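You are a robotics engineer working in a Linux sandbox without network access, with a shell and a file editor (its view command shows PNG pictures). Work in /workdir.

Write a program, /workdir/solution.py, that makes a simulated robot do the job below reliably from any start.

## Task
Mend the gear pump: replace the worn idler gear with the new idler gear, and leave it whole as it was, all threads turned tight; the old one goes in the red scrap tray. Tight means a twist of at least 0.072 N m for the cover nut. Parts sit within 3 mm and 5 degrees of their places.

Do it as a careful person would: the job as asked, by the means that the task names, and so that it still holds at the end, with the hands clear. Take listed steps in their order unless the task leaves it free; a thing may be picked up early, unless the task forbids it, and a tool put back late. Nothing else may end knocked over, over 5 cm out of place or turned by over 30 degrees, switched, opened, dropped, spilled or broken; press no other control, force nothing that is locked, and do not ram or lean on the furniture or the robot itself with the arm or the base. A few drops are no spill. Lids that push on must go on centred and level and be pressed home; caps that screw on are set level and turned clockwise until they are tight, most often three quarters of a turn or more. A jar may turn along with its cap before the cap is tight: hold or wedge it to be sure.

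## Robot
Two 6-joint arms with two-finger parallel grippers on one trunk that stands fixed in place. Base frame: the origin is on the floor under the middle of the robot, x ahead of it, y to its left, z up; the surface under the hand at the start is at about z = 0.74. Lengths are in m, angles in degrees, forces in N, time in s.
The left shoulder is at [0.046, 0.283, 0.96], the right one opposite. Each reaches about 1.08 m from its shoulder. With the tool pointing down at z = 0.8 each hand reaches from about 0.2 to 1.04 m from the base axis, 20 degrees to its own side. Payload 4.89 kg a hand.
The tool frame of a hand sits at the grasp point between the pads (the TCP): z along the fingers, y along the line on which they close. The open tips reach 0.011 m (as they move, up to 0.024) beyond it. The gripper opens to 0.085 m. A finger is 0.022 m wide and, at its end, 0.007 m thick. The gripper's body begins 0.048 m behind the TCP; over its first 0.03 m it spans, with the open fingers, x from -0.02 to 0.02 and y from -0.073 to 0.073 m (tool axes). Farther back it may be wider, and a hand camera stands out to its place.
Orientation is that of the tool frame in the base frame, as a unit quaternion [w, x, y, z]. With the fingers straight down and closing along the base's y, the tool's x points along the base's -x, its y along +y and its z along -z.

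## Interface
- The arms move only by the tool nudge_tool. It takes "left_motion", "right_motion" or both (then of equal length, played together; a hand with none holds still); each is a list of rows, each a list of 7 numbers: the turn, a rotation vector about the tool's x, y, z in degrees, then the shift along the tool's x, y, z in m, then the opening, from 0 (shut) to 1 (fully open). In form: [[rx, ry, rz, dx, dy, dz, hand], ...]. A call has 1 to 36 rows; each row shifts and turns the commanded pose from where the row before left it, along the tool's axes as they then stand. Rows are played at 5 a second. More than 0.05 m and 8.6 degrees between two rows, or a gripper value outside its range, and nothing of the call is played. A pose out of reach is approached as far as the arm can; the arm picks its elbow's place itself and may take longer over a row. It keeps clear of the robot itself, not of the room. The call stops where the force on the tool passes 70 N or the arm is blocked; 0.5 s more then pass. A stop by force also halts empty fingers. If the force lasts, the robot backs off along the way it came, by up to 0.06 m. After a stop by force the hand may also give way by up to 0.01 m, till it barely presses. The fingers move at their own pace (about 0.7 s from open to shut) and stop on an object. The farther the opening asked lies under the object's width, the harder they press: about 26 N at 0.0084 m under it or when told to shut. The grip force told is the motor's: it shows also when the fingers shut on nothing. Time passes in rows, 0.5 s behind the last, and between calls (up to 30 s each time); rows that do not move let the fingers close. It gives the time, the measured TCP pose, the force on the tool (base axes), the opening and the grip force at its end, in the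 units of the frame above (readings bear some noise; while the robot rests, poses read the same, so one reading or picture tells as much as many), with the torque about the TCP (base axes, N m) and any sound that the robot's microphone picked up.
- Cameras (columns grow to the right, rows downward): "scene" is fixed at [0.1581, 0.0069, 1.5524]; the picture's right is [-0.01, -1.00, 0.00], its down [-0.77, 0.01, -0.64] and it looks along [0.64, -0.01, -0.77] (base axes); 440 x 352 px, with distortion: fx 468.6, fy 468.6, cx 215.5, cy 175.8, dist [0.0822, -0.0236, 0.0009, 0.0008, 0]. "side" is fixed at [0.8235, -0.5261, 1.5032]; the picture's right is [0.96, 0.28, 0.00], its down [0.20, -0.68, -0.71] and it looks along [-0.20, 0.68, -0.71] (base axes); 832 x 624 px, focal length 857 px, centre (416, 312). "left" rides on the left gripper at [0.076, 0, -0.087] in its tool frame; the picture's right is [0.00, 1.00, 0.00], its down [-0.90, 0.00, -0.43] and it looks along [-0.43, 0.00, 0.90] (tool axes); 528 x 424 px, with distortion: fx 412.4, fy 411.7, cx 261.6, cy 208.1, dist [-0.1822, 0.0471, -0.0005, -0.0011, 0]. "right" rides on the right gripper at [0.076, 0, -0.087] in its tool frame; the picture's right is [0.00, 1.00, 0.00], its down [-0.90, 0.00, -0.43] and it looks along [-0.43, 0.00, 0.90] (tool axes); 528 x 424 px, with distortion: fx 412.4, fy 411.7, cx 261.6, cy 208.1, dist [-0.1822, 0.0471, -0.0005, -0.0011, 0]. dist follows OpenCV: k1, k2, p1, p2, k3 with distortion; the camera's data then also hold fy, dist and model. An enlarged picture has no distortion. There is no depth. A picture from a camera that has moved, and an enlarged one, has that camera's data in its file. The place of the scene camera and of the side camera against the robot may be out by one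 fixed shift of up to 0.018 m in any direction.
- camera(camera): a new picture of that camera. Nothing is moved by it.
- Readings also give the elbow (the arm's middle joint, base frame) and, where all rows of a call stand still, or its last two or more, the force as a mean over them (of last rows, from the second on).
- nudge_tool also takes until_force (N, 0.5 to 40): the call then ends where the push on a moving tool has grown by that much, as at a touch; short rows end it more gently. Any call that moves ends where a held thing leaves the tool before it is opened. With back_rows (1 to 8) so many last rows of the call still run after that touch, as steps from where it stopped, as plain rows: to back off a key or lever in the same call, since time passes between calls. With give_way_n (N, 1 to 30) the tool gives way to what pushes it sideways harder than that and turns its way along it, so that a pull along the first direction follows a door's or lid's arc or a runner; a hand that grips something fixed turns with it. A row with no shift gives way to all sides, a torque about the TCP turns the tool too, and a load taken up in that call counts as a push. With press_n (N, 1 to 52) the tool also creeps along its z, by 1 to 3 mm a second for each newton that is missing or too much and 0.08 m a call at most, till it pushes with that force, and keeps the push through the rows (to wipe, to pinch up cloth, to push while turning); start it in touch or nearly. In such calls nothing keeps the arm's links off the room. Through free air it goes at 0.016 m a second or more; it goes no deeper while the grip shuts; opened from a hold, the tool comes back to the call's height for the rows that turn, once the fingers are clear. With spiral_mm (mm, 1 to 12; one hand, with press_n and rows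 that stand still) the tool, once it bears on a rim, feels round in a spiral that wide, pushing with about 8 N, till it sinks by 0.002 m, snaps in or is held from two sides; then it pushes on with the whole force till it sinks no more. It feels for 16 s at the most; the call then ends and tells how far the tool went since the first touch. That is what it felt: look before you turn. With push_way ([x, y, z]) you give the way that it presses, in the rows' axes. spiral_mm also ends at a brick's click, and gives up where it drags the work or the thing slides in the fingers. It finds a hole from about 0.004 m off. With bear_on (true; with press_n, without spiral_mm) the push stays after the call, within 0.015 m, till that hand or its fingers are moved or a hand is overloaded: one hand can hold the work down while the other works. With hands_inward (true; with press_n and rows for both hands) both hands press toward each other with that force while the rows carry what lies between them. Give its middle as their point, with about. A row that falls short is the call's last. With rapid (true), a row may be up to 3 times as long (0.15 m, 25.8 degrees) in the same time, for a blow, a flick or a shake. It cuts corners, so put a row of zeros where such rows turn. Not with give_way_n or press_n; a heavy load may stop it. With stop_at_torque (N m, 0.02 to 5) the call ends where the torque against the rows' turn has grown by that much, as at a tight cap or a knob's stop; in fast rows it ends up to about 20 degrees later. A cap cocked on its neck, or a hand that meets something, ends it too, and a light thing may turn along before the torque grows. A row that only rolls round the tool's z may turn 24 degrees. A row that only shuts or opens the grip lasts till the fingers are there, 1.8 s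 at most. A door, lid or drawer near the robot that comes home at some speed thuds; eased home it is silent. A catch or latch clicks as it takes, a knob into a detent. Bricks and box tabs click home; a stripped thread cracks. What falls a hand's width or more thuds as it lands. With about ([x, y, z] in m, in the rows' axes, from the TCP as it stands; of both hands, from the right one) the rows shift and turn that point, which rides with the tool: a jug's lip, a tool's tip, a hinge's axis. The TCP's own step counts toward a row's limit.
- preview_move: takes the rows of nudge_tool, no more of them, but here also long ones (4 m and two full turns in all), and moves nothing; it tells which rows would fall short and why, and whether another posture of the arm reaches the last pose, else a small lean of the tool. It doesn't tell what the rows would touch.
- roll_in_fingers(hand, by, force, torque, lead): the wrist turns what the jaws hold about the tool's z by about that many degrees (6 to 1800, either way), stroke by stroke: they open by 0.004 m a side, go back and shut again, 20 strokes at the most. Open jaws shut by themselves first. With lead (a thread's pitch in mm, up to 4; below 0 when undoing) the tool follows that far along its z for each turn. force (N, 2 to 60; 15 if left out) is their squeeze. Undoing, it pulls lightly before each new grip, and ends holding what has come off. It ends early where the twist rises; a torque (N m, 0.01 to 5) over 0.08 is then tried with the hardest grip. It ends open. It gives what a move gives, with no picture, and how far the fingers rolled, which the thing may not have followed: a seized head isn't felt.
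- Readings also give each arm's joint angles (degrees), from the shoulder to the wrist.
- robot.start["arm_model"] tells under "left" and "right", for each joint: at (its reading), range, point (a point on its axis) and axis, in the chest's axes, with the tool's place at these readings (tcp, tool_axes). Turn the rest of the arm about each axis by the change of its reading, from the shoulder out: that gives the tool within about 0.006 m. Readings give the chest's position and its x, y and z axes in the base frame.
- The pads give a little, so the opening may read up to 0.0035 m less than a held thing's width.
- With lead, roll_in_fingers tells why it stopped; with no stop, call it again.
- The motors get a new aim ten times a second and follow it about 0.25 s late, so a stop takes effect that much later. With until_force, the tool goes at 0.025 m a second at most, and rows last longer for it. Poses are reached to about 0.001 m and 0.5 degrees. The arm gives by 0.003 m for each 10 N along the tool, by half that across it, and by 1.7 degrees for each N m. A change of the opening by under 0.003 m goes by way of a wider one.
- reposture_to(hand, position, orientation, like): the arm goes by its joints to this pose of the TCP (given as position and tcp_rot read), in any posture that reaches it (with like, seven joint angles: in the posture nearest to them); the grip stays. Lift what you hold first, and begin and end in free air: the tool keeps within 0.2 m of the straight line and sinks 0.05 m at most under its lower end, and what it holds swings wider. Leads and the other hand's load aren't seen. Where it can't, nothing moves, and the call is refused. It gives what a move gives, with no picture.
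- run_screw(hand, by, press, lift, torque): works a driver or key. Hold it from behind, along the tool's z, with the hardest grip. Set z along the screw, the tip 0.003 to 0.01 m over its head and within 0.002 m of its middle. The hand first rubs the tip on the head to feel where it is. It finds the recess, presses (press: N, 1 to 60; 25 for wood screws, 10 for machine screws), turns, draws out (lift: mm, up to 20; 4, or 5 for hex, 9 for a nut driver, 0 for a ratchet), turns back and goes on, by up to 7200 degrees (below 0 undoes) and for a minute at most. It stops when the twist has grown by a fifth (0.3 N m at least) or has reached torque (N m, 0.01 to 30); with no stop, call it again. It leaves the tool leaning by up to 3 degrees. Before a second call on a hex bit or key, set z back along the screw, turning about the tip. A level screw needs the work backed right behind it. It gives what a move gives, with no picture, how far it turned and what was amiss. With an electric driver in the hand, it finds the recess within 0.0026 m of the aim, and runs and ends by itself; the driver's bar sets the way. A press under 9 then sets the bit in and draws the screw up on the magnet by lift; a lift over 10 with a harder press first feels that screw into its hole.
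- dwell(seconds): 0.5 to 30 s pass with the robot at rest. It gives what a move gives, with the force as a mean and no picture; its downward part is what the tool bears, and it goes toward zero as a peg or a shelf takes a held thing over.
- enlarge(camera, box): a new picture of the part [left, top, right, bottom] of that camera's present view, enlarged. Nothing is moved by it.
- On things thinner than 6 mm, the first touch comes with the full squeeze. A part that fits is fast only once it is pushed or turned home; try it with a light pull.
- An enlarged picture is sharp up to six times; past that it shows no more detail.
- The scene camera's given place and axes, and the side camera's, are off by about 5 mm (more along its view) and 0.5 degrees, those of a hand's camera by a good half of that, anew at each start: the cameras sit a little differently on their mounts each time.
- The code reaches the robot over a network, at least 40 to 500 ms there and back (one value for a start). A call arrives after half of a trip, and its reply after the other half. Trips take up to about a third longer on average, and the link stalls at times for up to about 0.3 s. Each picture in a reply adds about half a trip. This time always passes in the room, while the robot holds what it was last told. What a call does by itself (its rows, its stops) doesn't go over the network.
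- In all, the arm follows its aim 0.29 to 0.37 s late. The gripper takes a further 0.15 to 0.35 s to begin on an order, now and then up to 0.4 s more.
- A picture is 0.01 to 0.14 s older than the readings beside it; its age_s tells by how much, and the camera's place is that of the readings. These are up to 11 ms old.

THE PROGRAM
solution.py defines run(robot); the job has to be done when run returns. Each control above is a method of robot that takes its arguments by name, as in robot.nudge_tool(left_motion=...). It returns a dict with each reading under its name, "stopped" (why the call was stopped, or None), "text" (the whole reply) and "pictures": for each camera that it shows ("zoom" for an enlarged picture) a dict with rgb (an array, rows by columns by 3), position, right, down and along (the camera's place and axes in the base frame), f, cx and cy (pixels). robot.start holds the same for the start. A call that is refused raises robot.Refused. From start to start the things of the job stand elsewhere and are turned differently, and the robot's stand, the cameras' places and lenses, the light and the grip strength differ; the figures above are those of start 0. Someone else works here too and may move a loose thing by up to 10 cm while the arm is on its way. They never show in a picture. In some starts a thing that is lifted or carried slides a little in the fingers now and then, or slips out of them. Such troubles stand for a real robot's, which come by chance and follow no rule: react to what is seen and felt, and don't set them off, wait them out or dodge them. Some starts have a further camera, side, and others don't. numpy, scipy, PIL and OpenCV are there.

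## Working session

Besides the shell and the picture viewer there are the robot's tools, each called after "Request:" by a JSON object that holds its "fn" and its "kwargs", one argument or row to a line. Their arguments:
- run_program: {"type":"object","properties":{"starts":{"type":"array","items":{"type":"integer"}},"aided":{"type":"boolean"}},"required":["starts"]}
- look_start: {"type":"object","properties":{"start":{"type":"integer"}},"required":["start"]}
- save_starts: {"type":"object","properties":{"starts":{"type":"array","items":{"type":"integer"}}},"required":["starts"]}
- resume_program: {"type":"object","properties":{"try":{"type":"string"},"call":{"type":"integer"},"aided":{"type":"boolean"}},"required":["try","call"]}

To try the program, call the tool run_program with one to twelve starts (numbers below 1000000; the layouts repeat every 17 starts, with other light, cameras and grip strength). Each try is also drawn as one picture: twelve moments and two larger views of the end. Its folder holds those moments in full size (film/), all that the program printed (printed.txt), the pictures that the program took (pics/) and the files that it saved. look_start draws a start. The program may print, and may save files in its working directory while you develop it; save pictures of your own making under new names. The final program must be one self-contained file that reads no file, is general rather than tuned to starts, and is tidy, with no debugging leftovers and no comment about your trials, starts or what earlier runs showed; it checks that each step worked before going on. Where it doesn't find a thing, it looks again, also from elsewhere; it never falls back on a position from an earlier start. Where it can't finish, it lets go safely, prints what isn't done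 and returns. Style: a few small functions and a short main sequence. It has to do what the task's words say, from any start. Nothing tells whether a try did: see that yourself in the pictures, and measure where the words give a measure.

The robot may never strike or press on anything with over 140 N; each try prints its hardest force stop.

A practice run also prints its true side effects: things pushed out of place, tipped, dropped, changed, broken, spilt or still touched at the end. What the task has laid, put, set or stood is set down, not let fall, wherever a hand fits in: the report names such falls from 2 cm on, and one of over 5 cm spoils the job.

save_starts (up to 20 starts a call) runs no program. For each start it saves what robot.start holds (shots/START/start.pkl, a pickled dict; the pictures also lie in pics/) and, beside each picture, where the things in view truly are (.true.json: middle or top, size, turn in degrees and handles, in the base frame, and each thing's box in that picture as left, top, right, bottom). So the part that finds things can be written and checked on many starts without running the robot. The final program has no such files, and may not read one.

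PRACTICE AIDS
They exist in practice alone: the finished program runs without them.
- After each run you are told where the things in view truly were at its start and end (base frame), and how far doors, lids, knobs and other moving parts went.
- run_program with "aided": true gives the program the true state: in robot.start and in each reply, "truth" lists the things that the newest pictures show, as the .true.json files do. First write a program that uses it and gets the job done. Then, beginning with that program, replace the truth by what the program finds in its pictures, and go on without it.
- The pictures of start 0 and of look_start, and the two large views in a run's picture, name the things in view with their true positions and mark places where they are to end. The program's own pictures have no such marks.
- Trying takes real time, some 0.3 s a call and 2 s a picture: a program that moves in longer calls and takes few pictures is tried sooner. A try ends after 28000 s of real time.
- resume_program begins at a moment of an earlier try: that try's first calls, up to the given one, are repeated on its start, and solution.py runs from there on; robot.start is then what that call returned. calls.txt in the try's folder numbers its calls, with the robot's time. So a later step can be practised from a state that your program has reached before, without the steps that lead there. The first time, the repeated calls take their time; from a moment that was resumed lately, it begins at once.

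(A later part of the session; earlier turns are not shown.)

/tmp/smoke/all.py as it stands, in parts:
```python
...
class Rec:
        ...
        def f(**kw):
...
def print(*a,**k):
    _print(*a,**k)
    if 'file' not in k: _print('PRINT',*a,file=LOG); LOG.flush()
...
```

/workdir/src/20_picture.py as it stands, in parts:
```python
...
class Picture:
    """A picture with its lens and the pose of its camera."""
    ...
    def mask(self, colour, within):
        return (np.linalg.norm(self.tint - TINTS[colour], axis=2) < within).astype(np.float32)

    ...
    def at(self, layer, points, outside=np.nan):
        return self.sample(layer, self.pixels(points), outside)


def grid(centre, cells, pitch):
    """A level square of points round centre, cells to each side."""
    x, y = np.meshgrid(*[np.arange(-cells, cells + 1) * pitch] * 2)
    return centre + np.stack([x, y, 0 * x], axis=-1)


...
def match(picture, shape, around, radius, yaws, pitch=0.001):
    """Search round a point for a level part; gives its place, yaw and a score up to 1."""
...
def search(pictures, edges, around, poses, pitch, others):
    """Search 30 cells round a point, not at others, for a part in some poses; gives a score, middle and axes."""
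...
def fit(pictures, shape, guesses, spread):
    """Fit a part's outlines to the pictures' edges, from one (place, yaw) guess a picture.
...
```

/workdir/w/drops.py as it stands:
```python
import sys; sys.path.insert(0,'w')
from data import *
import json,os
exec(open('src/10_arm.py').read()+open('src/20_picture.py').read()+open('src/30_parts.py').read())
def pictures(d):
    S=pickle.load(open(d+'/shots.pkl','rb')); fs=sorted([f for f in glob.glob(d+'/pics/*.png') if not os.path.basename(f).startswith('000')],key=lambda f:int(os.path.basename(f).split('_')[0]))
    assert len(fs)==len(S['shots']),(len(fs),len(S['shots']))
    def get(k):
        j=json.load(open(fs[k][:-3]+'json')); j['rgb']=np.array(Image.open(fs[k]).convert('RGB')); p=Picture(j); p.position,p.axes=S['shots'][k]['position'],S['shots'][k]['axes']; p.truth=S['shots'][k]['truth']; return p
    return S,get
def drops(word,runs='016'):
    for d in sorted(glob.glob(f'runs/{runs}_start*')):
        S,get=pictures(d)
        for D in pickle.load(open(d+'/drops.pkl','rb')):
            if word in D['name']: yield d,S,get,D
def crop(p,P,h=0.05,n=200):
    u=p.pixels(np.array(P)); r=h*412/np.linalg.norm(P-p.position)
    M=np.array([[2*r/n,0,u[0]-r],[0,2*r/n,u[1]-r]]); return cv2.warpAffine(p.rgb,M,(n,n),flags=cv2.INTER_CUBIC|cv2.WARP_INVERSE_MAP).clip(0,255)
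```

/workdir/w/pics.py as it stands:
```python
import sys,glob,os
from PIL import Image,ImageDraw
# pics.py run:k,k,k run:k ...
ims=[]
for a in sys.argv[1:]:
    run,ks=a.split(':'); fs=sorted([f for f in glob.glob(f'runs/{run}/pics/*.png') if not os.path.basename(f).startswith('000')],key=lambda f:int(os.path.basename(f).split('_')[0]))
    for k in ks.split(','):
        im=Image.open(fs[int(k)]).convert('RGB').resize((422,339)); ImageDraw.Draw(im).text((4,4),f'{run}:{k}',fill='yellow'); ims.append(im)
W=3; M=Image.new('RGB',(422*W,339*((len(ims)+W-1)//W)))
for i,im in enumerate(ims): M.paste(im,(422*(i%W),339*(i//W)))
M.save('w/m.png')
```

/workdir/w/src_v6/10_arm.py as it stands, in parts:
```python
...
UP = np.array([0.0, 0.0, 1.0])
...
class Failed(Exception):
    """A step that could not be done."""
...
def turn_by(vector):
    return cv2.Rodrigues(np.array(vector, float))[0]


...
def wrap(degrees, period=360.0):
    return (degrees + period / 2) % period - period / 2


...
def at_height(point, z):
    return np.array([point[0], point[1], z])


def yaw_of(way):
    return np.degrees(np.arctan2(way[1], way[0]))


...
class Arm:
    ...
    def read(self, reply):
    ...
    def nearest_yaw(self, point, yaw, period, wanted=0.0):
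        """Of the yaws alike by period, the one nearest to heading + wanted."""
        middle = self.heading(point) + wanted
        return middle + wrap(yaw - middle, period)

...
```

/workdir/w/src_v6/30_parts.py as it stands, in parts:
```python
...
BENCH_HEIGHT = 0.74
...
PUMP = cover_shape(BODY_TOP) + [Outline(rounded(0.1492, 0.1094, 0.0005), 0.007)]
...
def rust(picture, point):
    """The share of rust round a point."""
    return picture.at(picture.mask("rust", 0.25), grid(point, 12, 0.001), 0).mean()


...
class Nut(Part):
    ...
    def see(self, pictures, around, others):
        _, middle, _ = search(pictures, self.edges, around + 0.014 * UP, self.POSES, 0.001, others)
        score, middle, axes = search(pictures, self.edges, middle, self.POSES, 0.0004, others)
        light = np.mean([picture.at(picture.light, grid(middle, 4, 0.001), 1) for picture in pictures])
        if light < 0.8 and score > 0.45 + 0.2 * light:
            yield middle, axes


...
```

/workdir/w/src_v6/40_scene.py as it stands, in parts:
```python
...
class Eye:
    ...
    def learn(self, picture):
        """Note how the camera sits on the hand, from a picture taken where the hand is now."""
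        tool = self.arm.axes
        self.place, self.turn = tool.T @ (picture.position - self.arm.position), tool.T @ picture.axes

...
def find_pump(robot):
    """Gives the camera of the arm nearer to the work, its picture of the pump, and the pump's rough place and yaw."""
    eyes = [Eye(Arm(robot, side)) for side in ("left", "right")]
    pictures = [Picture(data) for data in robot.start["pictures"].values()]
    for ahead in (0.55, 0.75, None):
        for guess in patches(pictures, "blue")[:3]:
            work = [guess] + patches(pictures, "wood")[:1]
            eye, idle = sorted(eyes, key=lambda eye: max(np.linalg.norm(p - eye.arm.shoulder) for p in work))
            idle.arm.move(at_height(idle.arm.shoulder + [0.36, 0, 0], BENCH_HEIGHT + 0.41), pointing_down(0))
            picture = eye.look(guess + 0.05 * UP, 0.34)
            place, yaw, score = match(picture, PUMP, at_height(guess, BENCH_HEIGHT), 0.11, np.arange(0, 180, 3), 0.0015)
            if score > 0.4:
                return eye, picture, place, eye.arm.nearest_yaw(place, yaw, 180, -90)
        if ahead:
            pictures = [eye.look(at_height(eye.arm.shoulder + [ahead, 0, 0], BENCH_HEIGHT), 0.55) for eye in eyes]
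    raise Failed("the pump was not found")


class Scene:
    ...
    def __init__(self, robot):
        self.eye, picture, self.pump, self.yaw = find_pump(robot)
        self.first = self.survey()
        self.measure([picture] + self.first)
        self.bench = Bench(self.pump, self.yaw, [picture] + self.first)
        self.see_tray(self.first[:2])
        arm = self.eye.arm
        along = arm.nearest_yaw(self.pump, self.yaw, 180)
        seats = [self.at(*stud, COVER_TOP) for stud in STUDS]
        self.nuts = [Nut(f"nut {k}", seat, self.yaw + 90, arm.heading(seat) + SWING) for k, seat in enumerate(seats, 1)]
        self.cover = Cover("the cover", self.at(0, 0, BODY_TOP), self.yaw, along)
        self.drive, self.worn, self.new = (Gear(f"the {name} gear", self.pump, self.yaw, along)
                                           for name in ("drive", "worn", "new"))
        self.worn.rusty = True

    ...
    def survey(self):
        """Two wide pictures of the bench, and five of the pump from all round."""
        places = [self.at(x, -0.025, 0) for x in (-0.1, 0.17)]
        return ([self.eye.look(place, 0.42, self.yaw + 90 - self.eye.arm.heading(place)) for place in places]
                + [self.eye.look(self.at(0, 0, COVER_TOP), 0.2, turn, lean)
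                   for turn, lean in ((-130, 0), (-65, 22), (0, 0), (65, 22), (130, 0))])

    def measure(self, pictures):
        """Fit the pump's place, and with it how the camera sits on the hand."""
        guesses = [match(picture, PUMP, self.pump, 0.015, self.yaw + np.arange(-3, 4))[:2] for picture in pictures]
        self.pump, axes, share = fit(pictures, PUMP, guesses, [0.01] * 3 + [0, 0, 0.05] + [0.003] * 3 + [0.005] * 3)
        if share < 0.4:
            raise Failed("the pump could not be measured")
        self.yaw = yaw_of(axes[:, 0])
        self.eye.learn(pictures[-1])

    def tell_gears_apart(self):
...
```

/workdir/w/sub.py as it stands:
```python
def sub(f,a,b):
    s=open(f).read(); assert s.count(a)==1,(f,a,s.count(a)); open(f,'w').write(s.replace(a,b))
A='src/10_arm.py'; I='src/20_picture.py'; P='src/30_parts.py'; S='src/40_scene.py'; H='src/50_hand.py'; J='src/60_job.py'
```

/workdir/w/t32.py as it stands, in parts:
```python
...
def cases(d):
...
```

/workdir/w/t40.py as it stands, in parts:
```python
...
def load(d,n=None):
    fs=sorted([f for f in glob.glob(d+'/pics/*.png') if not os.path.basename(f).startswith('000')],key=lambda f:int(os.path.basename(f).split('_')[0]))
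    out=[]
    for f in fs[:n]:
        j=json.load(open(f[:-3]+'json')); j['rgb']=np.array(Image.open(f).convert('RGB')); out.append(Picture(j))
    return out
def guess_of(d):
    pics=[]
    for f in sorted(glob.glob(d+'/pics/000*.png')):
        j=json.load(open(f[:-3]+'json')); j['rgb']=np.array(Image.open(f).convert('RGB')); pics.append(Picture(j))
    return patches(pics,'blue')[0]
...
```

```bash
cd /workdir && cat > w/t44.py <<'EOF'
exec(open('w/t40.py').read().split("if __name__")[0])
import copy,time
cv2.setNumThreads(1)
CASES=[('025_start101',3.8),('022_start76',7.5),('025_start109',-10.6),('017_start44',-3.3),('017_start38',-2),('022_start77',0.2)]
for name,known in CASES[int(sys.argv[1])::2]:
    d='runs/'+name; P0=load(d,8); g=guess_of(d)
    for err in (-18,-13,0,13,18):
        P=[copy.copy(p) for p in P0]
        for p in P: p.position=p.position+p.axes[:,2]*(known-err)/1000
        p0=P[0].position.copy(); a0=P[0].axes.copy(); t0=time.time()
        ms=[match(P[0],PUMP,at_height(g,BENCH_HEIGHT+dz),0.11,np.arange(0,180,3),0.0015) for dz in (-0.01,0,0.01)]; t1=time.time()
        place,yaw,score=max(ms,key=lambda m:m[2]); yaw=wrap(yaw,180); sh=[]; place=at_height(place,BENCH_HEIGHT)
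        for sp in (0,0,0.01):
            gs=[match(p,PUMP,place,0.015,yaw+np.arange(-3,4)) for p in P]
            place,axes,share=fit(P,PUMP,[m[:2] for m in gs],[0.01,0.01,sp]+[0,0,0.05]+[0.003,0.003,0.008]+[0.005]*3); yaw=yaw_of(axes[:,0]); sh.append(round(share,2))
        print(name,err,'scores',[round(float(m[2]),2) for m in ms],(place*1000).round(1),round(yaw,1),'mount',((P[0].position-p0)@a0*1000).round(1),*sh,f'{t1-t0:.1f}s {time.time()-t1:.1f}s',flush=True)
EOF
export OMP_NUM_THREADS=1 OPENBLAS_NUM_THREADS=1
(python w/t44.py 0 > /tmp/a.txt & python w/t44.py 1 > /tmp/b.txt; wait); cat /tmp/a.txt /tmp/b.txt
```

```text
025_start101 -18 scores [0.54, 0.46, 0.38] [695.4 -40.5 739.4] -45.0 mount [  0.8  -2.1 -18. ] 0.26 0.55 0.55 1.7s 2.2s
025_start101 -13 scores [0.54, 0.49, 0.43] [695.4 -40.5 739.4] -45.0 mount [  0.8  -2.1 -13. ] 0.55 0.55 0.55 1.7s 1.9s
025_start101 0 scores [0.42, 0.54, 0.5] [695.4 -40.5 739.4] -45.0 mount [ 0.8 -2.1  0. ] 0.55 0.55 0.55 1.7s 1.9s
025_start101 13 scores [0.37, 0.41, 0.52] [695.4 -40.5 739.4] -45.0 mount [ 0.8 -2.1 13. ] 0.31 0.55 0.55 1.7s 2.1s
025_start101 18 scores [0.41, 0.36, 0.44] [695.4 -40.5 739.4] -45.0 mount [ 0.8 -2.1 18. ] 0.28 0.31 0.55 1.7s 2.4s
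025_start109 -18 scores [0.53, 0.43, 0.4] [660.1 -76.4 739.1] -44.9 mount [ -0.2   1.9 -18. ] 0.3 0.67 0.66 1.9s 2.3s
025_start109 -13 scores [0.56, 0.47, 0.4] [660.1 -76.4 739.1] -44.9 mount [ -0.2   1.9 -13. ] 0.66 0.66 0.66 1.7s 2.2s
025_start109 0 scores [0.48, 0.57, 0.49] [660.1 -76.4 739.1] -44.9 mount [-0.2  1.9  0. ] 0.66 0.66 0.66 1.9s 2.2s
025_start109 13 scores [0.48, 0.49, 0.56] [660.1 -76.4 739.1] -44.9 mount [-0.2  1.9 13. ] 0.36 0.66 0.66 1.9s 2.5s
025_start109 18 scores [0.48, 0.49, 0.52] [660.1 -76.4 739.1] -44.9 mount [-0.2  1.9 18. ] 0.32 0.66 0.66 1.9s 2.3s
017_start38 -18 scores [0.57, 0.5, 0.42] [693.3 -40.4 739.1] -45.0 mount [  0.7  -3.1 -18. ] 0.53 0.57 0.59 1.8s 2.1s
017_start38 -13 scores [0.59, 0.52, 0.45] [693.3 -40.4 739.1] -45.0 mount [  0.7  -3.1 -13. ] 0.57 0.57 0.59 1.7s 2.0s
017_start38 0 scores [0.41, 0.57, 0.53] [693.3 -40.4 739.1] -45.0 mount [ 0.7 -3.1 -0. ] 0.57 0.57 0.59 1.8s 2.0s
017_start38 13 scores [0.34, 0.4, 0.56] [693.3 -40.4 739.1] -45.0 mount [ 0.7 -3.1 13. ] 0.44 0.57 0.59 1.8s 2.4s
017_start38 18 scores [0.34, 0.34, 0.49] [693.3 -40.4 739.1] -45.0 mount [ 0.7 -3.1 18. ] 0.31 0.57 0.59 1.8s 2.2s
022_start76 -18 scores [0.58, 0.46, 0.41] [763.8  29.9 739.7] -45.0 mount [  2.8  -1.8 -18.1] 0.37 0.65 0.65 1.7s 2.3s
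022_start76 -13 scores [0.59, 0.5, 0.43] [763.8  29.9 739.7] -45.0 mount [  2.8  -1.8 -13.1] 0.65 0.65 0.65 1.7s 1.9s
022_start76 0 scores [0.43, 0.58, 0.52] [763.8  29.9 739.7] -45.0 mount [ 2.8 -1.8 -0.1] 0.65 0.65 0.65 1.7s 1.9s
022_start76 13 scores [0.37, 0.38, 0.56] [763.8  29.9 739.7] -45.0 mount [ 2.8 -1.8 13. ] 0.47 0.65 0.65 1.7s 2.3s
022_start76 18 scores [0.37, 0.37, 0.49] [763.8  29.9 739.7] -45.0 mount [ 2.8 -1.8 18. ] 0.31 0.66 0.65 1.8s 2.5s
017_start44 -18 scores [0.53, 0.46, 0.39] [694.9 -40.2 739.2] -45.0 mount [ -1.   -2.9 -18. ] 0.56 0.57 0.58 1.8s 2.1s
017_start44 -13 scores [0.54, 0.48, 0.43] [694.9 -40.2 739.2] -45.0 mount [ -1.   -2.9 -13. ] 0.57 0.57 0.58 1.8s 2.1s
017_start44 0 scores [0.42, 0.53, 0.49] [694.9 -40.2 739.2] -45.0 mount [-1.  -2.9 -0. ] 0.57 0.57 0.58 1.9s 2.1s
017_start44 13 scores [0.38, 0.4, 0.51] [694.9 -40.2 739.2] -45.0 mount [-1.  -2.9 13. ] 0.32 0.57 0.58 1.9s 2.4s
017_start44 18 scores [0.4, 0.37, 0.43] [694.9 -40.2 739.2] -45.0 mount [-1.  -2.9 18. ] 0.28 0.56 0.58 1.8s 2.1s
022_start77 -18 scores [0.53, 0.47, 0.47] [569.4 360.9 740.1] 0.1 mount [  2.   -1.6 -18. ] 0.59 0.59 0.6 1.8s 2.1s
022_start77 -13 scores [0.56, 0.48, 0.47] [569.4 360.9 740.1] 0.1 mount [  2.   -1.6 -13. ] 0.59 0.59 0.59 1.7s 2.1s
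022_start77 0 scores [0.48, 0.55, 0.49] [569.4 360.9 740.1] 0.1 mount [ 2.  -1.6  0. ] 0.59 0.59 0.59 1.7s 2.1s
022_start77 13 scores [0.37, 0.46, 0.54] [569.4 360.9 740.1] 0.1 mount [ 2.  -1.6 13. ] 0.32 0.59 0.59 1.8s 2.2s
022_start77 18 scores [0.35, 0.42, 0.51] [569.4 360.9 740.1] 0.1 mount [ 2.  -1.6 18. ] 0.29 0.59 0.6 1.7s 2.1s
```

```bash
cd /workdir && cp src/20_picture.py w/20_lenient.py && cp w/src_v6/20_picture.py src/20_picture.py && sed -i 's/for sp in (0,0,0.01)/for sp in (0,0,0,0.01)/' w/t44.py
export OMP_NUM_THREADS=1 OPENBLAS_NUM_THREADS=1
(python w/t44.py 0 > /tmp/a.txt & python w/t44.py 1 > /tmp/b.txt; wait); cat /tmp/a.txt /tmp/b.txt | cut -d']' -f1,2,4 | cut -c1-130
```

```text
025_start101 -18 scores [0.54, 0.46, 0.38] [695.4 -40.5 739.4] 0.24 0.55 0.55 0.55 1.8s 2.7s
025_start101 -13 scores [0.54, 0.49, 0.43] [695.4 -40.5 739.5] 0.55 0.55 0.55 0.55 1.7s 2.6s
025_start101 0 scores [0.42, 0.54, 0.5] [695.4 -40.5 739.5] 0.55 0.55 0.55 0.55 1.9s 2.6s
025_start101 13 scores [0.37, 0.41, 0.52] [695.4 -40.5 739.5] 0.37 0.55 0.55 0.55 1.8s 2.8s
025_start101 18 scores [0.41, 0.36, 0.44] [695.4 -40.5 739.4] 0.29 0.37 0.55 0.55 1.8s 2.6s
025_start109 -18 scores [0.53, 0.43, 0.4] [660.1 -76.4 739.1] 0.29 0.67 0.66 0.67 1.7s 3.1s
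025_start109 -13 scores [0.56, 0.47, 0.4] [660.1 -76.4 739.1] 0.66 0.66 0.66 0.67 1.8s 2.6s
025_start109 0 scores [0.48, 0.57, 0.49] [660.1 -76.4 739.1] 0.66 0.66 0.66 0.66 1.8s 2.4s
025_start109 13 scores [0.48, 0.49, 0.56] [660.1 -76.4 739.1] 0.32 0.66 0.66 0.66 1.8s 2.8s
025_start109 18 scores [0.48, 0.49, 0.52] [660.1 -76.4 739.1] 0.36 0.67 0.66 0.66 1.7s 2.9s
017_start38 -18 scores [0.57, 0.5, 0.42] [693.3 -40.4 739.1] 0.21 0.21 0.57 0.59 1.7s 3.0s
017_start38 -13 scores [0.59, 0.52, 0.45] [693.3 -40.4 739.1] 0.57 0.57 0.57 0.59 1.7s 2.5s
017_start38 0 scores [0.41, 0.57, 0.53] [693.3 -40.4 739.1] 0.57 0.57 0.57 0.59 1.8s 2.4s
017_start38 13 scores [0.34, 0.4, 0.56] [693.3 -40.4 739.1] 0.28 0.43 0.57 0.59 1.8s 3.3s
017_start38 18 scores [0.34, 0.34, 0.49] [693.3 -40.4 739.1] 0.26 0.41 0.57 0.59 1.8s 3.1s
022_start76 -18 scores [0.58, 0.46, 0.41] [763.8  29.9 739.7] 0.35 0.65 0.65 0.66 1.7s 2.7s
022_start76 -13 scores [0.59, 0.5, 0.43] [763.8  29.9 739.7] 0.65 0.65 0.65 0.65 1.7s 2.7s
022_start76 0 scores [0.43, 0.58, 0.52] [763.8  29.9 739.7] 0.65 0.65 0.65 0.65 1.9s 2.7s
022_start76 13 scores [0.37, 0.38, 0.56] [763.8  29.9 739.7] 0.45 0.65 0.65 0.65 1.8s 3.1s
022_start76 18 scores [0.37, 0.37, 0.49] [763.8  29.9 739.7] 0.32 0.65 0.65 0.65 1.8s 2.9s
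017_start44 -18 scores [0.53, 0.46, 0.39] [694.9 -40.2 739.2] 0.57 0.57 0.57 0.58 1.7s 2.7s
017_start44 -13 scores [0.54, 0.48, 0.43] [694.9 -40.2 739.2] 0.57 0.57 0.57 0.58 1.8s 2.6s
017_start44 0 scores [0.42, 0.53, 0.49] [694.9 -40.2 739.2] 0.57 0.57 0.57 0.58 1.8s 2.5s
017_start44 13 scores [0.38, 0.4, 0.51] [694.9 -40.2 739.2] 0.31 0.46 0.57 0.58 1.7s 3.3s
017_start44 18 scores [0.4, 0.37, 0.43] [694.9 -40.2 739.2] 0.27 0.45 0.57 0.58 1.7s 2.9s
022_start77 -18 scores [0.53, 0.47, 0.47] [569.4 360.9 740.1] 0.23 0.59 0.59 0.59 1.8s 3.1s
022_start77 -13 scores [0.56, 0.48, 0.47] [569.4 360.9 740.1] 0.59 0.59 0.59 0.59 1.7s 2.6s
022_start77 0 scores [0.48, 0.55, 0.49] [569.4 360.9 740.1] 0.59 0.59 0.59 0.59 1.8s 2.8s
022_start77 13 scores [0.37, 0.46, 0.54] [569.4 360.9 740.1] 0.33 0.38 0.59 0.59 1.8s 3.3s
022_start77 18 scores [0.35, 0.42, 0.51] [569.4 360.9 740.1] 0.32 0.59 0.59 0.59 1.9s 2.8s
```

```bash
cd /workdir && python - <<'EOF'
exec(open('w/sub.py').read())
sub(S,'''            place, yaw, score = match(picture, PUMP, at_height(guess, BENCH_HEIGHT), 0.11, np.arange(0, 180, 3), 0.0015)
            if score > 0.4:
                return eye, picture, place, eye.arm.nearest_yaw(place, yaw, 180, -90)
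''','''            place, yaw, score = max((match(picture, PUMP, at_height(guess, z), 0.11, np.arange(0, 180, 3), 0.0015)
                                     for z in BENCH_HEIGHT + np.array([-0.01, 0, 0.01])), key=lambda found: found[2])
            if score > 0.4:
                return eye, picture, at_height(place, BENCH_HEIGHT), eye.arm.nearest_yaw(place, yaw, 180, -90)
''')
sub(S,'''        self.first = self.survey()
        self.measure([picture] + self.first)
''','''        if not any(self.measure(picture) for _ in range(3)):
            raise Failed("the pump could not be measured")
''')
sub(S,'''    def measure(self, pictures):
        """Fit the pump's place, and with it how the camera sits on the hand."""
        guesses = [match(picture, PUMP, self.pump, 0.015, self.yaw + np.arange(-3, 4))[:2] for picture in pictures]
        self.pump, axes, share = fit(pictures, PUMP, guesses, [0.01] * 3 + [0, 0, 0.05] + [0.003] * 3 + [0.005] * 3)
        if share < 0.4:
            raise Failed("the pump could not be measured")
        self.yaw = yaw_of(axes[:, 0])
        self.eye.learn(pictures[-1])
''','''    def measure(self, overview):
        """Survey, and fit the pump's place, its height last, and how the camera sits; tells whether all that agrees."""
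        self.first = self.survey()
        pictures, self.pump = [overview] + self.first, at_height(self.pump, BENCH_HEIGHT)
        for height in (0, 0, 0, 0.01):
            guesses = [match(picture, PUMP, self.pump, 0.015, self.yaw + np.arange(-3, 4))[:2] for picture in pictures]
            spread = [0.01, 0.01, height, 0, 0, 0.05] + [0.003, 0.003, 0.008] + [0.005] * 3
            self.pump, axes, share = fit(pictures, PUMP, guesses, spread)
            self.yaw = yaw_of(axes[:, 0])
        self.eye.learn(pictures[-1])
        return share > 0.4
''')
EOF
awk 'length>120{print FILENAME": "FNR": "length}' src/*.py; python - <<'EOF'
import re
L=[l.split() for l in open('/workdir/runs/025_start108/calls.txt')]
k=0
for l in L:
    if l[3]=='camera': print(f"{k}:#{l[0]}@{l[1]}",end=' '); k+=1
    if k>75: break
EOF
```

```text
0:#3@5.5 1:#5@7.8 2:#7@10.4 3:#9@14.2 4:#11@16.9 5:#13@19.9 6:#15@23.0 7:#17@25.8 8:#160@389.5 9:#162@392.6 10:#164@394.6 11:#175@415.2 12:#183@430.4 13:#185@432.2 14:#187@435.6 15:#189@438.0 16:#207@476.1 17:#209@478.6 18:#227@516.2 19:#229@518.7 20:#272@630.8 21:#274@633.4 22:#317@739.3 23:#319@741.8 24:#363@852.1 25:#365@854.7 26:#376@879.8 27:#378@882.3 28:#380@887.1 29:#382@894.8 30:#384@897.3 31:#386@901.1 32:#388@903.9 33:#390@906.8 34:#392@909.8 35:#394@912.8 36:#396@917.1 37:#398@919.6 38:#400@924.5 39:#402@933.6 40:#404@936.5 41:#406@941.7 42:#408@951.7 43:#410@954.5 44:#420@981.4 45:#422@983.7 46:#424@988.6 47:#426@997.4 48:#428@1000.0 49:#430@1003.9 50:#432@1006.7 51:#434@1009.6 52:#436@1012.4 53:#438@1015.4 54:#440@1019.9 55:#442@1022.5 56:#444@1027.7 57:#446@1037.7 58:#448@1040.1 59:#450@1045.4 60:#452@1054.8 61:#454@1057.4 62:#456@1062.5 63:#458@1072.2 64:#460@1074.5 65:#462@1079.4 66:#464@1088.7 67:#466@1091.3 68:#468@1096.2 69:#470@1105.3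 70:#472@1107.9 71:#474@1113.1 72:#476@1122.3 73:#478@1124.9 74:#480@1130.0 75:#482@1139.0 
```

View /workdir/runs/025_start108/film.png

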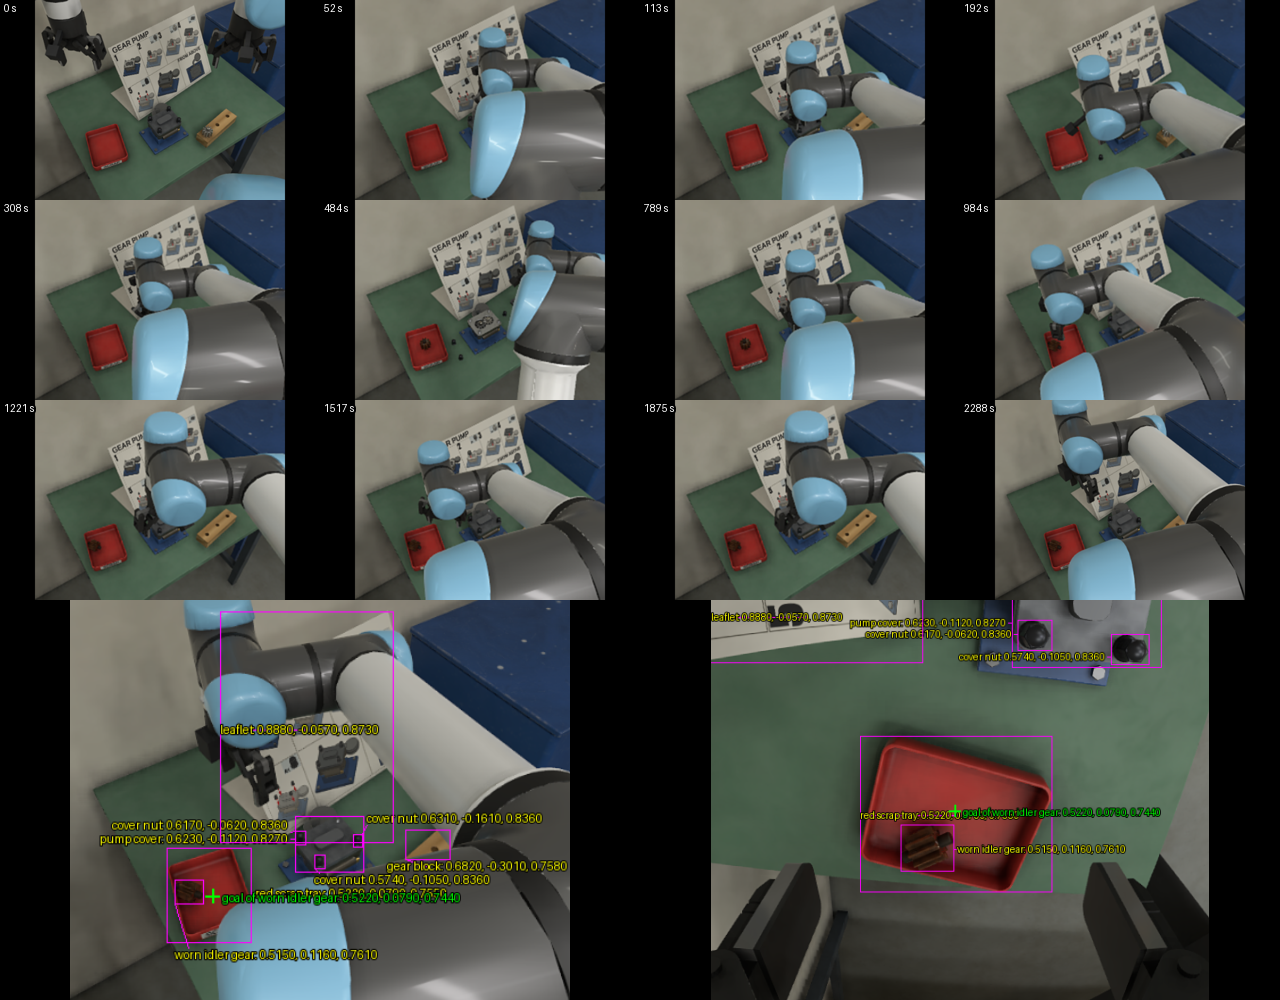

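```bash
cd /workdir && sed -n 362,380p runs/025_start108/calls.txt | tr '\n' ';'; python w/pics.py 025_start108:24,25,26,27,29,30,42,43,44
```

```text
362 852.1 s nudge_tool;363 852.1 s camera;364 854.7 s nudge_tool;365 854.7 s camera;366 860.2 s nudge_tool;367 861.9 s nudge_tool;368 865.7 s nudge_tool;369 866.9 s nudge_tool;370 868.4 s nudge_tool;371 869.6 s nudge_tool;372 871.3 s nudge_tool;373 873.2 s nudge_tool;374 874.9 s nudge_tool;375 879.7 s nudge_tool;376 879.8 s camera;377 882.3 s nudge_tool;378 882.3 s camera;379 887.1 s nudge_tool;380 887.1 s camera;
```

View /workdir/w/m.png

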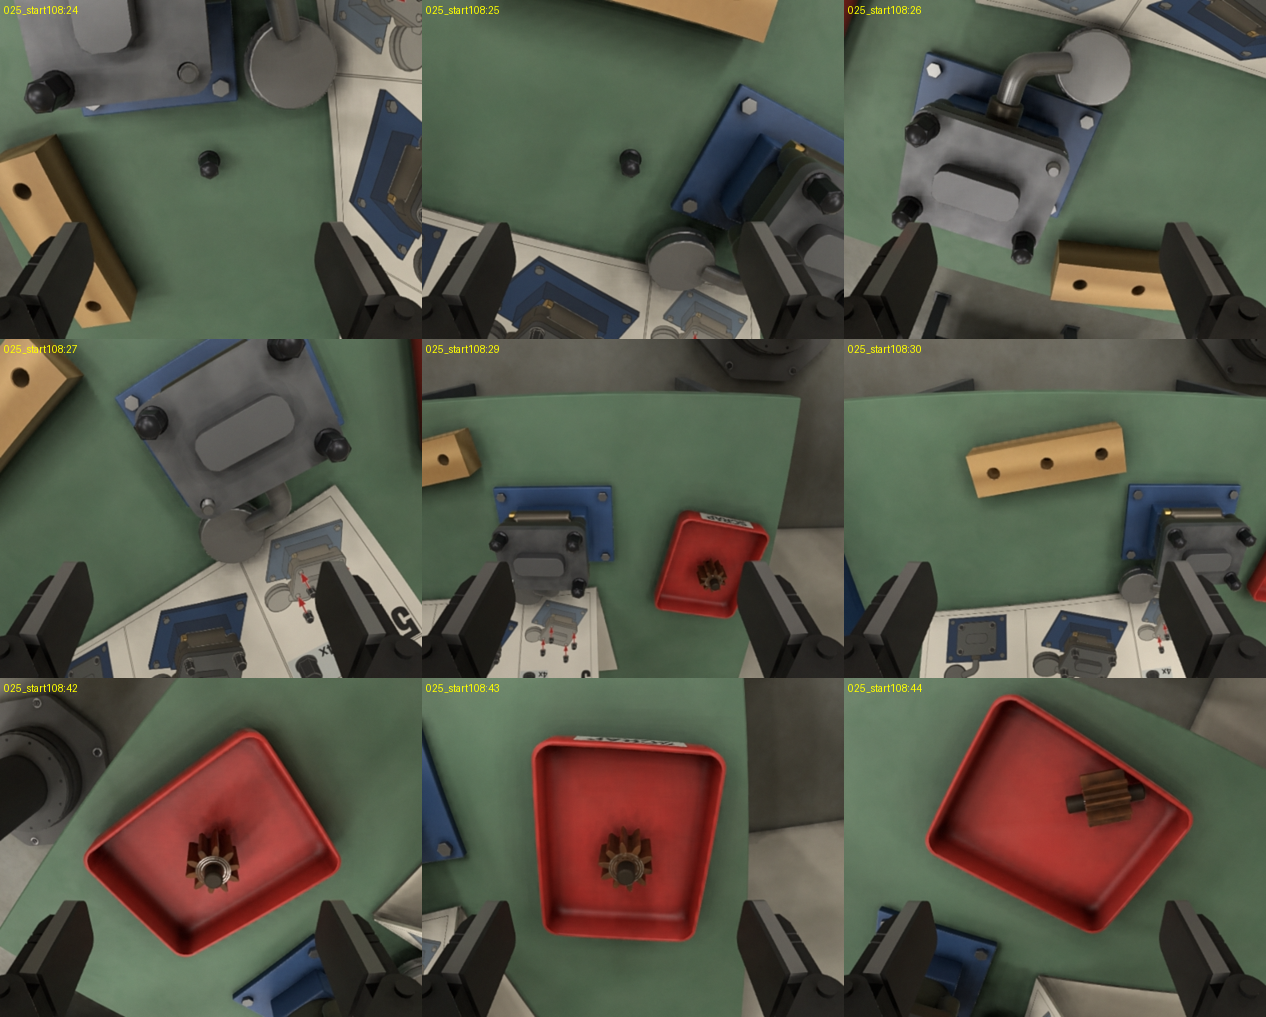

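```bash
cd /workdir && cat > w/t45.py <<'EOF'
exec(open('w/t40.py').read().split("if __name__")[0])
cv2.setNumThreads(1)
d='runs/025_start108'
fs=sorted([f for f in glob.glob(d+'/pics/*.png') if not os.path.basename(f).startswith('000')],key=lambda f:int(os.path.basename(f).split('_')[0]))
def get(k):
    j=json.load(open(fs[k][:-3]+'json')); j['rgb']=np.array(Image.open(fs[k]).convert('RGB')); return Picture(j)
J=[json.load(open(f[:-3]+'json')) for f in fs]
def cross(a,b):
    p,u,q,v=[np.array(x) for x in (J[a]['position'],J[a]['along'],J[b]['position'],J[b]['along'])]
    t=np.linalg.lstsq(np.c_[u,-v],q-p,rcond=None)[0]; return (p+t[0]*u+q+t[1]*v)/2,np.linalg.norm(p+t[0]*u-q-t[1]*v),t
pairs=[]
for a in range(26,len(fs)-1):
    for b in (a+1,a+2):
        if b<len(fs):
            c,miss,t=cross(a,b)
            if miss<0.003 and 0.15<t.min() and t.max()<0.3 and np.linalg.norm(c-[0.6247,-0.111,0.826])>0.008: pairs.append((a,b,c))
part=Nut('n',np.zeros(3),0,0)
others=[np.array(p) for p in ([0.574,-0.105,0.836],[0.617,-0.062,0.836],[0.631,-0.161,0.836])]
print(len(fs),len(pairs))
for a,b,around in pairs[int(sys.argv[1]):130:2]:
    pics=[get(a),get(b)]
    _, middle, _ = search(pics, part.edges, around + 0.014 * UP, part.POSES, 0.001, others)
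    score, middle, axes = search(pics, part.edges, middle, part.POSES, 0.0004, others)
    light = np.mean([picture.at(picture.light, grid(middle, 4, 0.001), 1) for picture in pics])
    if score-0.2*light>0.36: print(a,b,around.round(3),middle.round(3),round(score,3),round(light,2),round(score-0.2*light,3),'rust',[round(rust(p,middle),2) for p in pics],flush=True)
EOF
export OMP_NUM_THREADS=1 OPENBLAS_NUM_THREADS=1
(timeout 570 python w/t45.py 0 > /tmp/a.txt & timeout 570 python w/t45.py 1 > /tmp/b.txt; wait); cat /tmp/a.txt /tmp/b.txt | sort -n
```

```text
70 71 [0.528 0.115 0.751] [0.518 0.14  0.751] 0.459 0.29 0.401 rust [np.float32(0.58), np.float32(0.19)]
76 77 [0.438 0.106 0.754] [0.442 0.084 0.763] 0.416 0.23 0.371 rust [np.float32(0.03), np.float32(0.02)]
156 157 [0.531 0.117 0.753] [0.519 0.14  0.754] 0.467 0.29 0.409 rust [np.float32(0.44), np.float32(0.22)]
165 166 [0.436 0.102 0.75 ] [0.443 0.083 0.764] 0.421 0.24 0.372 rust [np.float32(0.03), np.float32(0.01)]
204 206 [0.523 0.006 0.752] [0.491 0.008 0.768] 0.478 0.26 0.426 rust [np.float32(0.01), np.float32(0.02)]
233 234 [0.506 0.119 0.752] [0.523 0.142 0.751] 0.427 0.32 0.363 rust [np.float32(0.58), np.float32(0.1)]
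245 246 [0.434 0.093 0.751] [0.442 0.082 0.763] 0.428 0.27 0.374 rust [np.float32(0.03), np.float32(0.01)]
290 291 [0.506 0.116 0.752] [0.522 0.133 0.756] 0.475 0.33 0.409 rust [np.float32(0.18), np.float32(0.7)]
296 76
296 76
```

```bash
cd /workdir && python - <<'EOF'
s=open('w/t45.py').read()
s=s.replace("convert('RGB')); return Picture(j)","convert('RGB')); p=Picture(j); p.position=p.position+p.axes@[0.0016,-0.0016,0.0018]; p.axes=p.axes@turn_by(np.radians([-0.16,0.15,0.17])); return p")
s=s.replace("miss<0.003","miss<0.008").replace(":130:2]",":150:2]").replace(">0.36:",">0.39:").replace("[round(rust(p,middle),2) for p in pics]","[round(float(rust(p,middle)),2) for p in pics]")
open('w/t45.py','w').write(s)
EOF
export OMP_NUM_THREADS=1 OPENBLAS_NUM_THREADS=1
(timeout 570 python w/t45.py 0 > /tmp/a.txt & timeout 570 python w/t45.py 1 > /tmp/b.txt; wait); cat /tmp/a.txt /tmp/b.txt | sort -n
```

```text
42 43 [0.521 0.08  0.75 ] [0.523 0.077 0.784] 0.567 0.39 0.489 rust [0.36, 0.65]
69 71 [0.526 0.113 0.75 ] [0.518 0.138 0.751] 0.471 0.33 0.404 rust [0.32, 0.2]
70 71 [0.528 0.115 0.751] [0.518 0.138 0.749] 0.473 0.33 0.407 rust [0.6, 0.2]
121 123 [0.526 0.008 0.752] [0.494 0.009 0.768] 0.499 0.23 0.453 rust [0.01, 0.01]
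152 154 [0.468 0.026 0.751] [0.497 0.005 0.77 ] 0.452 0.25 0.402 rust [0.03, 0.03]
167 169 [0.492 0.01  0.768] [0.492 0.007 0.761] 0.443 0.21 0.4 rust [0.01, 0.02]
192 193 [0.527 0.112 0.75 ] [0.525 0.127 0.733] 0.475 0.36 0.403 rust [0.18, 0.85]
204 206 [0.523 0.006 0.752] [0.493 0.009 0.768] 0.46 0.25 0.41 rust [0.01, 0.01]
296 227
296 227
```

```bash
cd /workdir && cat > w/t46.py <<'EOF'
exec(open('w/t45.py').read().split("pairs=[]")[0])
def show(tag,pics,m):
    g=grid(np.array(m),4,0.001)
    print(tag,[np.nanmean(p.at(p.tint,g),axis=(0,1)).round(2).tolist() for p in pics],'grey',[round(float(p.at(p.mask('grey',0.25),g,0).mean()),2) for p in pics],'rust',[round(float(rust(p,np.array(m))),2) for p in pics])
for a,b,m in [(42,43,[0.523,0.077,0.784]),(69,71,[0.518,0.138,0.751]),(121,123,[0.494,0.009,0.768]),(152,154,[0.497,0.005,0.77]),(192,193,[0.525,0.127,0.733])]: show('false',[get(a),get(b)],m)
exec(open('w/t32.py').read().split('def job')[0])
for d in sorted(glob.glob('runs/02[12]_start*')):
    S,get=pictures(d); n=0
    for name,around,ks,was in cases(d):
        if 'nut' not in name or not was: continue
        T=[t for k in ks for t in S['shots'][k]['truth'] if 'centre' in t and 'nut' in t['name']]
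        t=min(T,key=lambda t:np.linalg.norm((np.array(t['centre'])-around)[:2]))
        if t['tilt']<20 and n>0: continue
        n+=1
        if n<4: show(d[5:]+f" {t['tilt']} z{t['centre'][2]}",[get(k) for k in ks],t['centre'])
EOF
python w/t46.py | cut -c1-150 | awk 'NR<=5 || NR%1==0' | head -70
```

```text
false [[-0.20999999344348907, 0.27000001072883606], [-0.27000001072883606, 0.2800000011920929]] grey [0.39, 0.02] rust [0.36, 0.65]
false [[-1.0800000429153442, 0.20999999344348907], [-0.5299999713897705, 0.3100000023841858]] grey [0.0, 0.07] rust [0.33, 0.2]
false [[-1.7400000095367432, 0.3199999928474426], [-1.409999966621399, 0.28999999165534973]] grey [0.0, 0.0] rust [0.01, 0.01]
false [[-1.659999966621399, 0.3100000023841858], [-1.7300000190734863, 0.30000001192092896]] grey [0.0, 0.0] rust [0.03, 0.02]
false [[-0.8600000143051147, 0.28999999165534973], [-0.46000000834465027, 0.4699999988079071]] grey [0.02, 0.0] rust [0.17, 0.85]Traceback (most recent call last):
  File "/workdir/w/t46.py", line 15, in <module>
    if n<4: show(d[5:]+f" {t['tilt']} z{t['centre'][2]}",[get(k) for k in ks],t['centre'])
            ~~~~^^^^^^^^^^^^^^^^^^^^^^^^^^^^^^^^^^^^^^^^^^^^^^^^^^^^^^^^^^^^^^^^^^^^^^^^^^
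  File "/workdir/w/data.py", line 9, in show
    ims=[(i*255 if i.dtype==bool else i).astype(np.uint8) for i in ims]
         ~~~~~~~~~~~~~~~~~~~~~~~~~~~~~~~~~~~~~~^^^^^^^^^^
ValueError: invalid literal for int() with base 10: np.str_('_')
```

```bash
cd /workdir && sed -i 's/show(/tell(/g; s/np.nanmean(p.at(p.tint,g),axis=(0,1)).round(2).tolist()/np.nanmean(p.at(p.tint,g),axis=(0,1)).astype(float).round(2).tolist()/' w/t46.py && python w/t46.py > /tmp/t46.txt; wc -l /tmp/t46.txt; awk 'NR>5' /tmp/t46.txt | cut -c1-140 | head -64
```

```text
52 /tmp/t46.txt
021_start62 0 z0.842 [[0.03, 0.01], [0.04, -0.03]] grey [1.0, 1.0] rust [0.0, 0.0]
021_start62 97 z0.747 [[-0.01, -0.02], [0.03, -0.02]] grey [1.0, 1.0] rust [0.0, 0.0]
021_start62 97 z0.747 [[0.05, -0.01], [0.02, -0.05]] grey [0.99, 1.0] rust [0.0, 0.0]
021_start63 0 z0.842 [[0.05, 0.03], [0.02, -0.04]] grey [0.93, 1.0] rust [0.0, 0.0]
021_start64 0 z0.75 [[0.05, -0.01], [0.03, -0.05]] grey [1.0, 1.0] rust [0.0, 0.0]
021_start65 97 z0.747 [[0.04, -0.02], [0.03, -0.04]] grey [1.0, 1.0] rust [0.0, 0.0]
021_start65 97 z0.747 [[0.04, -0.02], [0.03, -0.04], [0.03, 0.01]] grey [1.0, 1.0, 1.0] rust [0.0, 0.0, 0.0]
021_start65 97 z0.747 [[0.07, 0.01], [0.05, -0.04], [0.02, -0.01]] grey [1.0, 1.0, 1.0] rust [0.0, 0.0, 0.0]
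021_start66 0 z0.75 [[0.06, 0.01], [0.05, -0.03]] grey [0.99, 1.0] rust [0.0, 0.0]
021_start67 0 z0.75 [[0.09, 0.0], [0.03, -0.06]] grey [0.95, 1.0] rust [0.0, 0.0]
021_start67 97 z0.747 [[0.08, -0.04], [-0.08, -0.08]] grey [0.97, 0.75] rust [0.0, 0.0]
021_start67 97 z0.747 [[-0.02, -0.04], [0.03, -0.05]] grey [1.0, 1.0] rust [0.0, 0.0]
021_start68 97 z0.755 [[0.06, -0.09], [0.01, -0.02], [0.05, -0.01]] grey [0.86, 1.0, 1.0] rust [0.0, 0.0, 0.0]
021_start68 97 z0.755 [[0.02, -0.03], [0.04, -0.04], [0.06, -0.02]] grey [1.0, 1.0, 1.0] rust [0.0, 0.0, 0.0]
021_start68 97 z0.755 [[0.06, -0.11], [0.01, -0.04]] grey [0.83, 1.0] rust [0.0, 0.0]
021_start69 97 z0.747 [[0.1, -0.0], [0.04, -0.04]] grey [0.85, 1.0] rust [0.0, 0.0]
021_start69 97 z0.747 [[0.06, -0.03], [0.04, -0.06]] grey [0.98, 1.0] rust [0.0, 0.0]
021_start70 0 z0.75 [[0.06, -0.0], [0.03, -0.06]] grey [0.95, 1.0] rust [0.0, 0.0]
021_start70 97 z0.747 [[0.08, -0.02], [0.03, -0.07]] grey [0.99, 1.0] rust [0.0, 0.0]
021_start70 97 z0.747 [[0.09, -0.05], [0.05, -0.03]] grey [1.0, 1.0] rust [0.0, 0.0]
021_start71 0 z0.75 [[0.08, 0.01], [0.03, -0.03]] grey [0.97, 1.0] rust [0.0, 0.0]
021_start72 0 z0.842 [[0.04, 0.0], [0.01, -0.05]] grey [1.0, 1.0] rust [0.0, 0.0]
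021_start73 0 z0.842 [[0.03, -0.0], [0.01, -0.05]] grey [1.0, 1.0] rust [0.0, 0.0]
021_start73 90 z0.746 [[0.04, -0.05], [0.03, -0.06]] grey [1.0, 1.0] rust [0.0, 0.0]
021_start73 97 z0.747 [[0.05, -0.04], [0.03, -0.06]] grey [1.0, 1.0] rust [0.0, 0.0]
022_start63 0 z0.842 [[0.05, 0.02], [0.01, -0.04]] grey [0.97, 1.0] rust [0.0, 0.0]
022_start63 97 z0.747 [[0.03, -0.01], [0.01, -0.03]] grey [1.0, 1.0] rust [0.0, 0.0]
022_start63 97 z0.747 [[0.05, -0.03], [0.0, -0.05]] grey [1.0, 1.0] rust [0.0, 0.0]
022_start65 0 z0.836 [[0.02, -0.0], [0.02, -0.06]] grey [1.0, 1.0] rust [0.0, 0.0]
022_start65 97 z0.747 [[0.04, -0.02], [0.02, -0.04]] grey [1.0, 1.0] rust [0.0, 0.0]
022_start65 97 z0.747 [[0.08, -0.03], [0.01, -0.01]] grey [1.0, 1.0] rust [0.0, 0.0]
022_start67 0 z0.75 [[0.09, 0.0], [0.05, -0.05]] grey [0.9, 0.98] rust [0.0, 0.0]
022_start68 0 z0.842 [[0.04, -0.0], [0.02, -0.06]] grey [1.0, 1.0] rust [0.0, 0.0]
022_start74 0 z0.75 [[0.0, -0.01], [0.06, -0.04]] grey [1.0, 1.0] rust [0.0, 0.0]
022_start75 0 z0.75 [[0.07, -0.01], [0.04, -0.04]] grey [0.97, 1.0] rust [0.0, 0.0]
022_start76 0 z0.842 [[0.04, 0.01], [0.04, -0.03]] grey [1.0, 1.0] rust [0.0, 0.0]
022_start77 0 z0.842 [[0.07, -0.03], [0.05, -0.02]] grey [1.0, 1.0] rust [0.0, 0.0]
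022_start77 129 z0.749 [[0.15, -0.01], [0.1, -0.07], [0.07, -0.09]] grey [0.86, 1.0, 1.0] rust [0.0, 0.0, 0.0]
022_start77 97 z0.747 [[0.05, -0.04], [0.04, -0.05]] grey [1.0, 1.0] rust [0.0, 0.0]
022_start78 0 z0.842 [[0.03, -0.01], [0.01, -0.07]] grey [1.0, 1.0] rust [0.0, 0.0]
022_start78 97 z0.747 [[0.08, -0.08], [0.02, -0.03], [0.05, -0.04]] grey [0.99, 1.0, 1.0] rust [0.0, 0.0, 0.0]
022_start78 97 z0.747 [[0.04, -0.02], [0.02, -0.05], [0.06, -0.01]] grey [1.0, 1.0, 0.98] rust [0.0, 0.0, 0.0]
022_start79 0 z0.842 [[0.04, -0.01], [0.02, -0.04]] grey [1.0, 1.0] rust [0.0, 0.0]
022_start80 0 z0.75 [[0.1, 0.05], [0.03, -0.02]] grey [0.82, 1.0] rust [0.0, 0.0]
022_start80 93 z0.748 [[0.02, -0.0], [0.03, -0.04]] grey [1.0, 0.99] rust [0.0, 0.0]
022_start80 93 z0.748 [[0.06, -0.04], [-0.0, -0.03]] grey [0.98, 1.0] rust [0.0, 0.0]
022_start81 0 z0.842 [[0.06, -0.01], [0.02, -0.06]] grey [1.0, 1.0] rust [0.0, 0.0]
```

```bash
cd /workdir && python - <<'EOF'
exec(open('w/sub.py').read())
sub(P,'''        light = np.mean([picture.at(picture.light, grid(middle, 4, 0.001), 1) for picture in pictures])
        if light < 0.8 and score > 0.45 + 0.2 * light:
''','''        light = np.mean([picture.at(picture.light, grid(middle, 4, 0.001), 1) for picture in pictures])
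        grey = np.mean([picture.at(picture.mask("grey", 0.25), grid(middle, 4, 0.001), 0) for picture in pictures])
        if light < 0.8 and grey > 0.5 and score > 0.45 + 0.2 * light:
''')
EOF
grep -c "left the tool" runs/*/log.txt | grep -v ":0"; grep -h -B1 "^!!! .*left the tool" runs/01*/log.txt runs/02*/log.txt | grep -v "^!!!\|^--" | cut -c1-260 | head -30
```

```text
runs/017_start45/log.txt:2
runs/020_start48/log.txt:2
runs/020_start51/log.txt:2
runs/020_start56/log.txt:4
runs/021_start63/log.txt:2
runs/021_start70/log.txt:2
runs/022_start65/log.txt:2
runs/022_start77/log.txt:2
      #149 t=397.9 n=3 p=[620.5 512.7 873.7] yaw=0.1 lean=[-0.2  0.5] w=0.0 g=26.7 F=[0.4, -0.6, -0.1] T=0.0  ['stopped in row 2 (left hand): the held thing left the tool']
      #117 t=332.2 n=6 p=[735.7 344.5 883.6] yaw=120.3 lean=[-0.  -0.3] w=0.2 g=26.6 F=[0.45, -0.1, -0.08] T=-0.01  ['heard: thud', 'stopped in row 6 (left hand): the held thing left the tool']
      #312 t=746.7 n=12 p=[706.1 -52.  870.4] yaw=-27.7 lean=[-0.  -0.1] w=0.1 g=17.4 F=[-0.4, 0.7, 0.2] T=0.01 {'until_force': 16} ['stopped in row 10 (right hand): the held thing left the tool']
      #227 t=520.7 n=17 p=[690.  430.4 883.7] yaw=86.9 lean=[ 0.3 -0.3] w=0.0 g=28.0 F=[0.3, 1.1, -0.5] T=0.04  ['heard: thud', 'stopped in row 8 (left hand): the held thing left the tool']
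      #498 t=1093.2 n=3 p=[570.1 512.  875.9] yaw=0.1 lean=[-0.   0.5] w=0.0 g=24.6 F=[1.6, -0.5, -0.2] T=0.0  ['stopped in row 2 (left hand): the held thing left the tool']
      #212 t=510.1 n=12 p=[663.5 352.3 876.7] yaw=-25.5 lean=[0.1 0.3] w=0.1 g=23.6 F=[0.6, -0.6, -0.2] T=-0.01 {'until_force': 16} ['stopped in row 5 (left hand): the held thing left the tool']
      #174 t=464.4 n=12 p=[636.2 361.8 872.2] yaw=0.1 lean=[ 0.2 -0.3] w=0.2 g=26.1 F=[1.0, 0.9, -0.4] T=-0.02 {'until_force': 16} ['stopped in row 10 (left hand): the held thing left the tool']
      #699 t=1552.5 n=5 p=[833.6 352.2 881.4] yaw=-108.0 lean=[ 46.2 -15.2] w=0.0 g=14.5 F=[-0.1, -0.02, 0.42] T=0.03  ['stopped in row 5 (left hand): the held thing left the tool']
      #214 t=515.6 n=5 p=[581.1 560.7 887.7] yaw=96.0 lean=[22.7  2.6] w=0.2 g=20.5 F=[-0.61, -0.28, 0.8] T=0.03  ['heard: thud', 'stopped in row 5 (left hand): the held thing left the tool']
```

```bash
cd /workdir && python - <<'EOF'
L=[l.split() for l in open('/workdir/runs/025_start106/calls.txt')]
k=0
for l in L:
    if l[3]=='camera':
        if k>=18: print(f"{k}:#{l[0]}@{l[1]}",end=' ')
        k+=1
EOF
python w/pics.py 025_start106:20,21,22,23,24,25,26,27,28
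```

```text
18:#222@559.0 19:#224@562.1 20:#270@687.1 21:#272@690.2 22:#282@714.9 23:#284@718.2 24:#286@723.6 25:#288@731.8 26:#290@734.9 27:#292@739.0 28:#294@742.3 29:#296@745.6 30:#298@749.0 31:#300@752.5 32:#302@757.5 33:#304@760.7 34:#345@873.1 35:#347@876.2 36:#390@995.5 37:#392@998.7 38:#436@1116.3 39:#438@1118.7 
```

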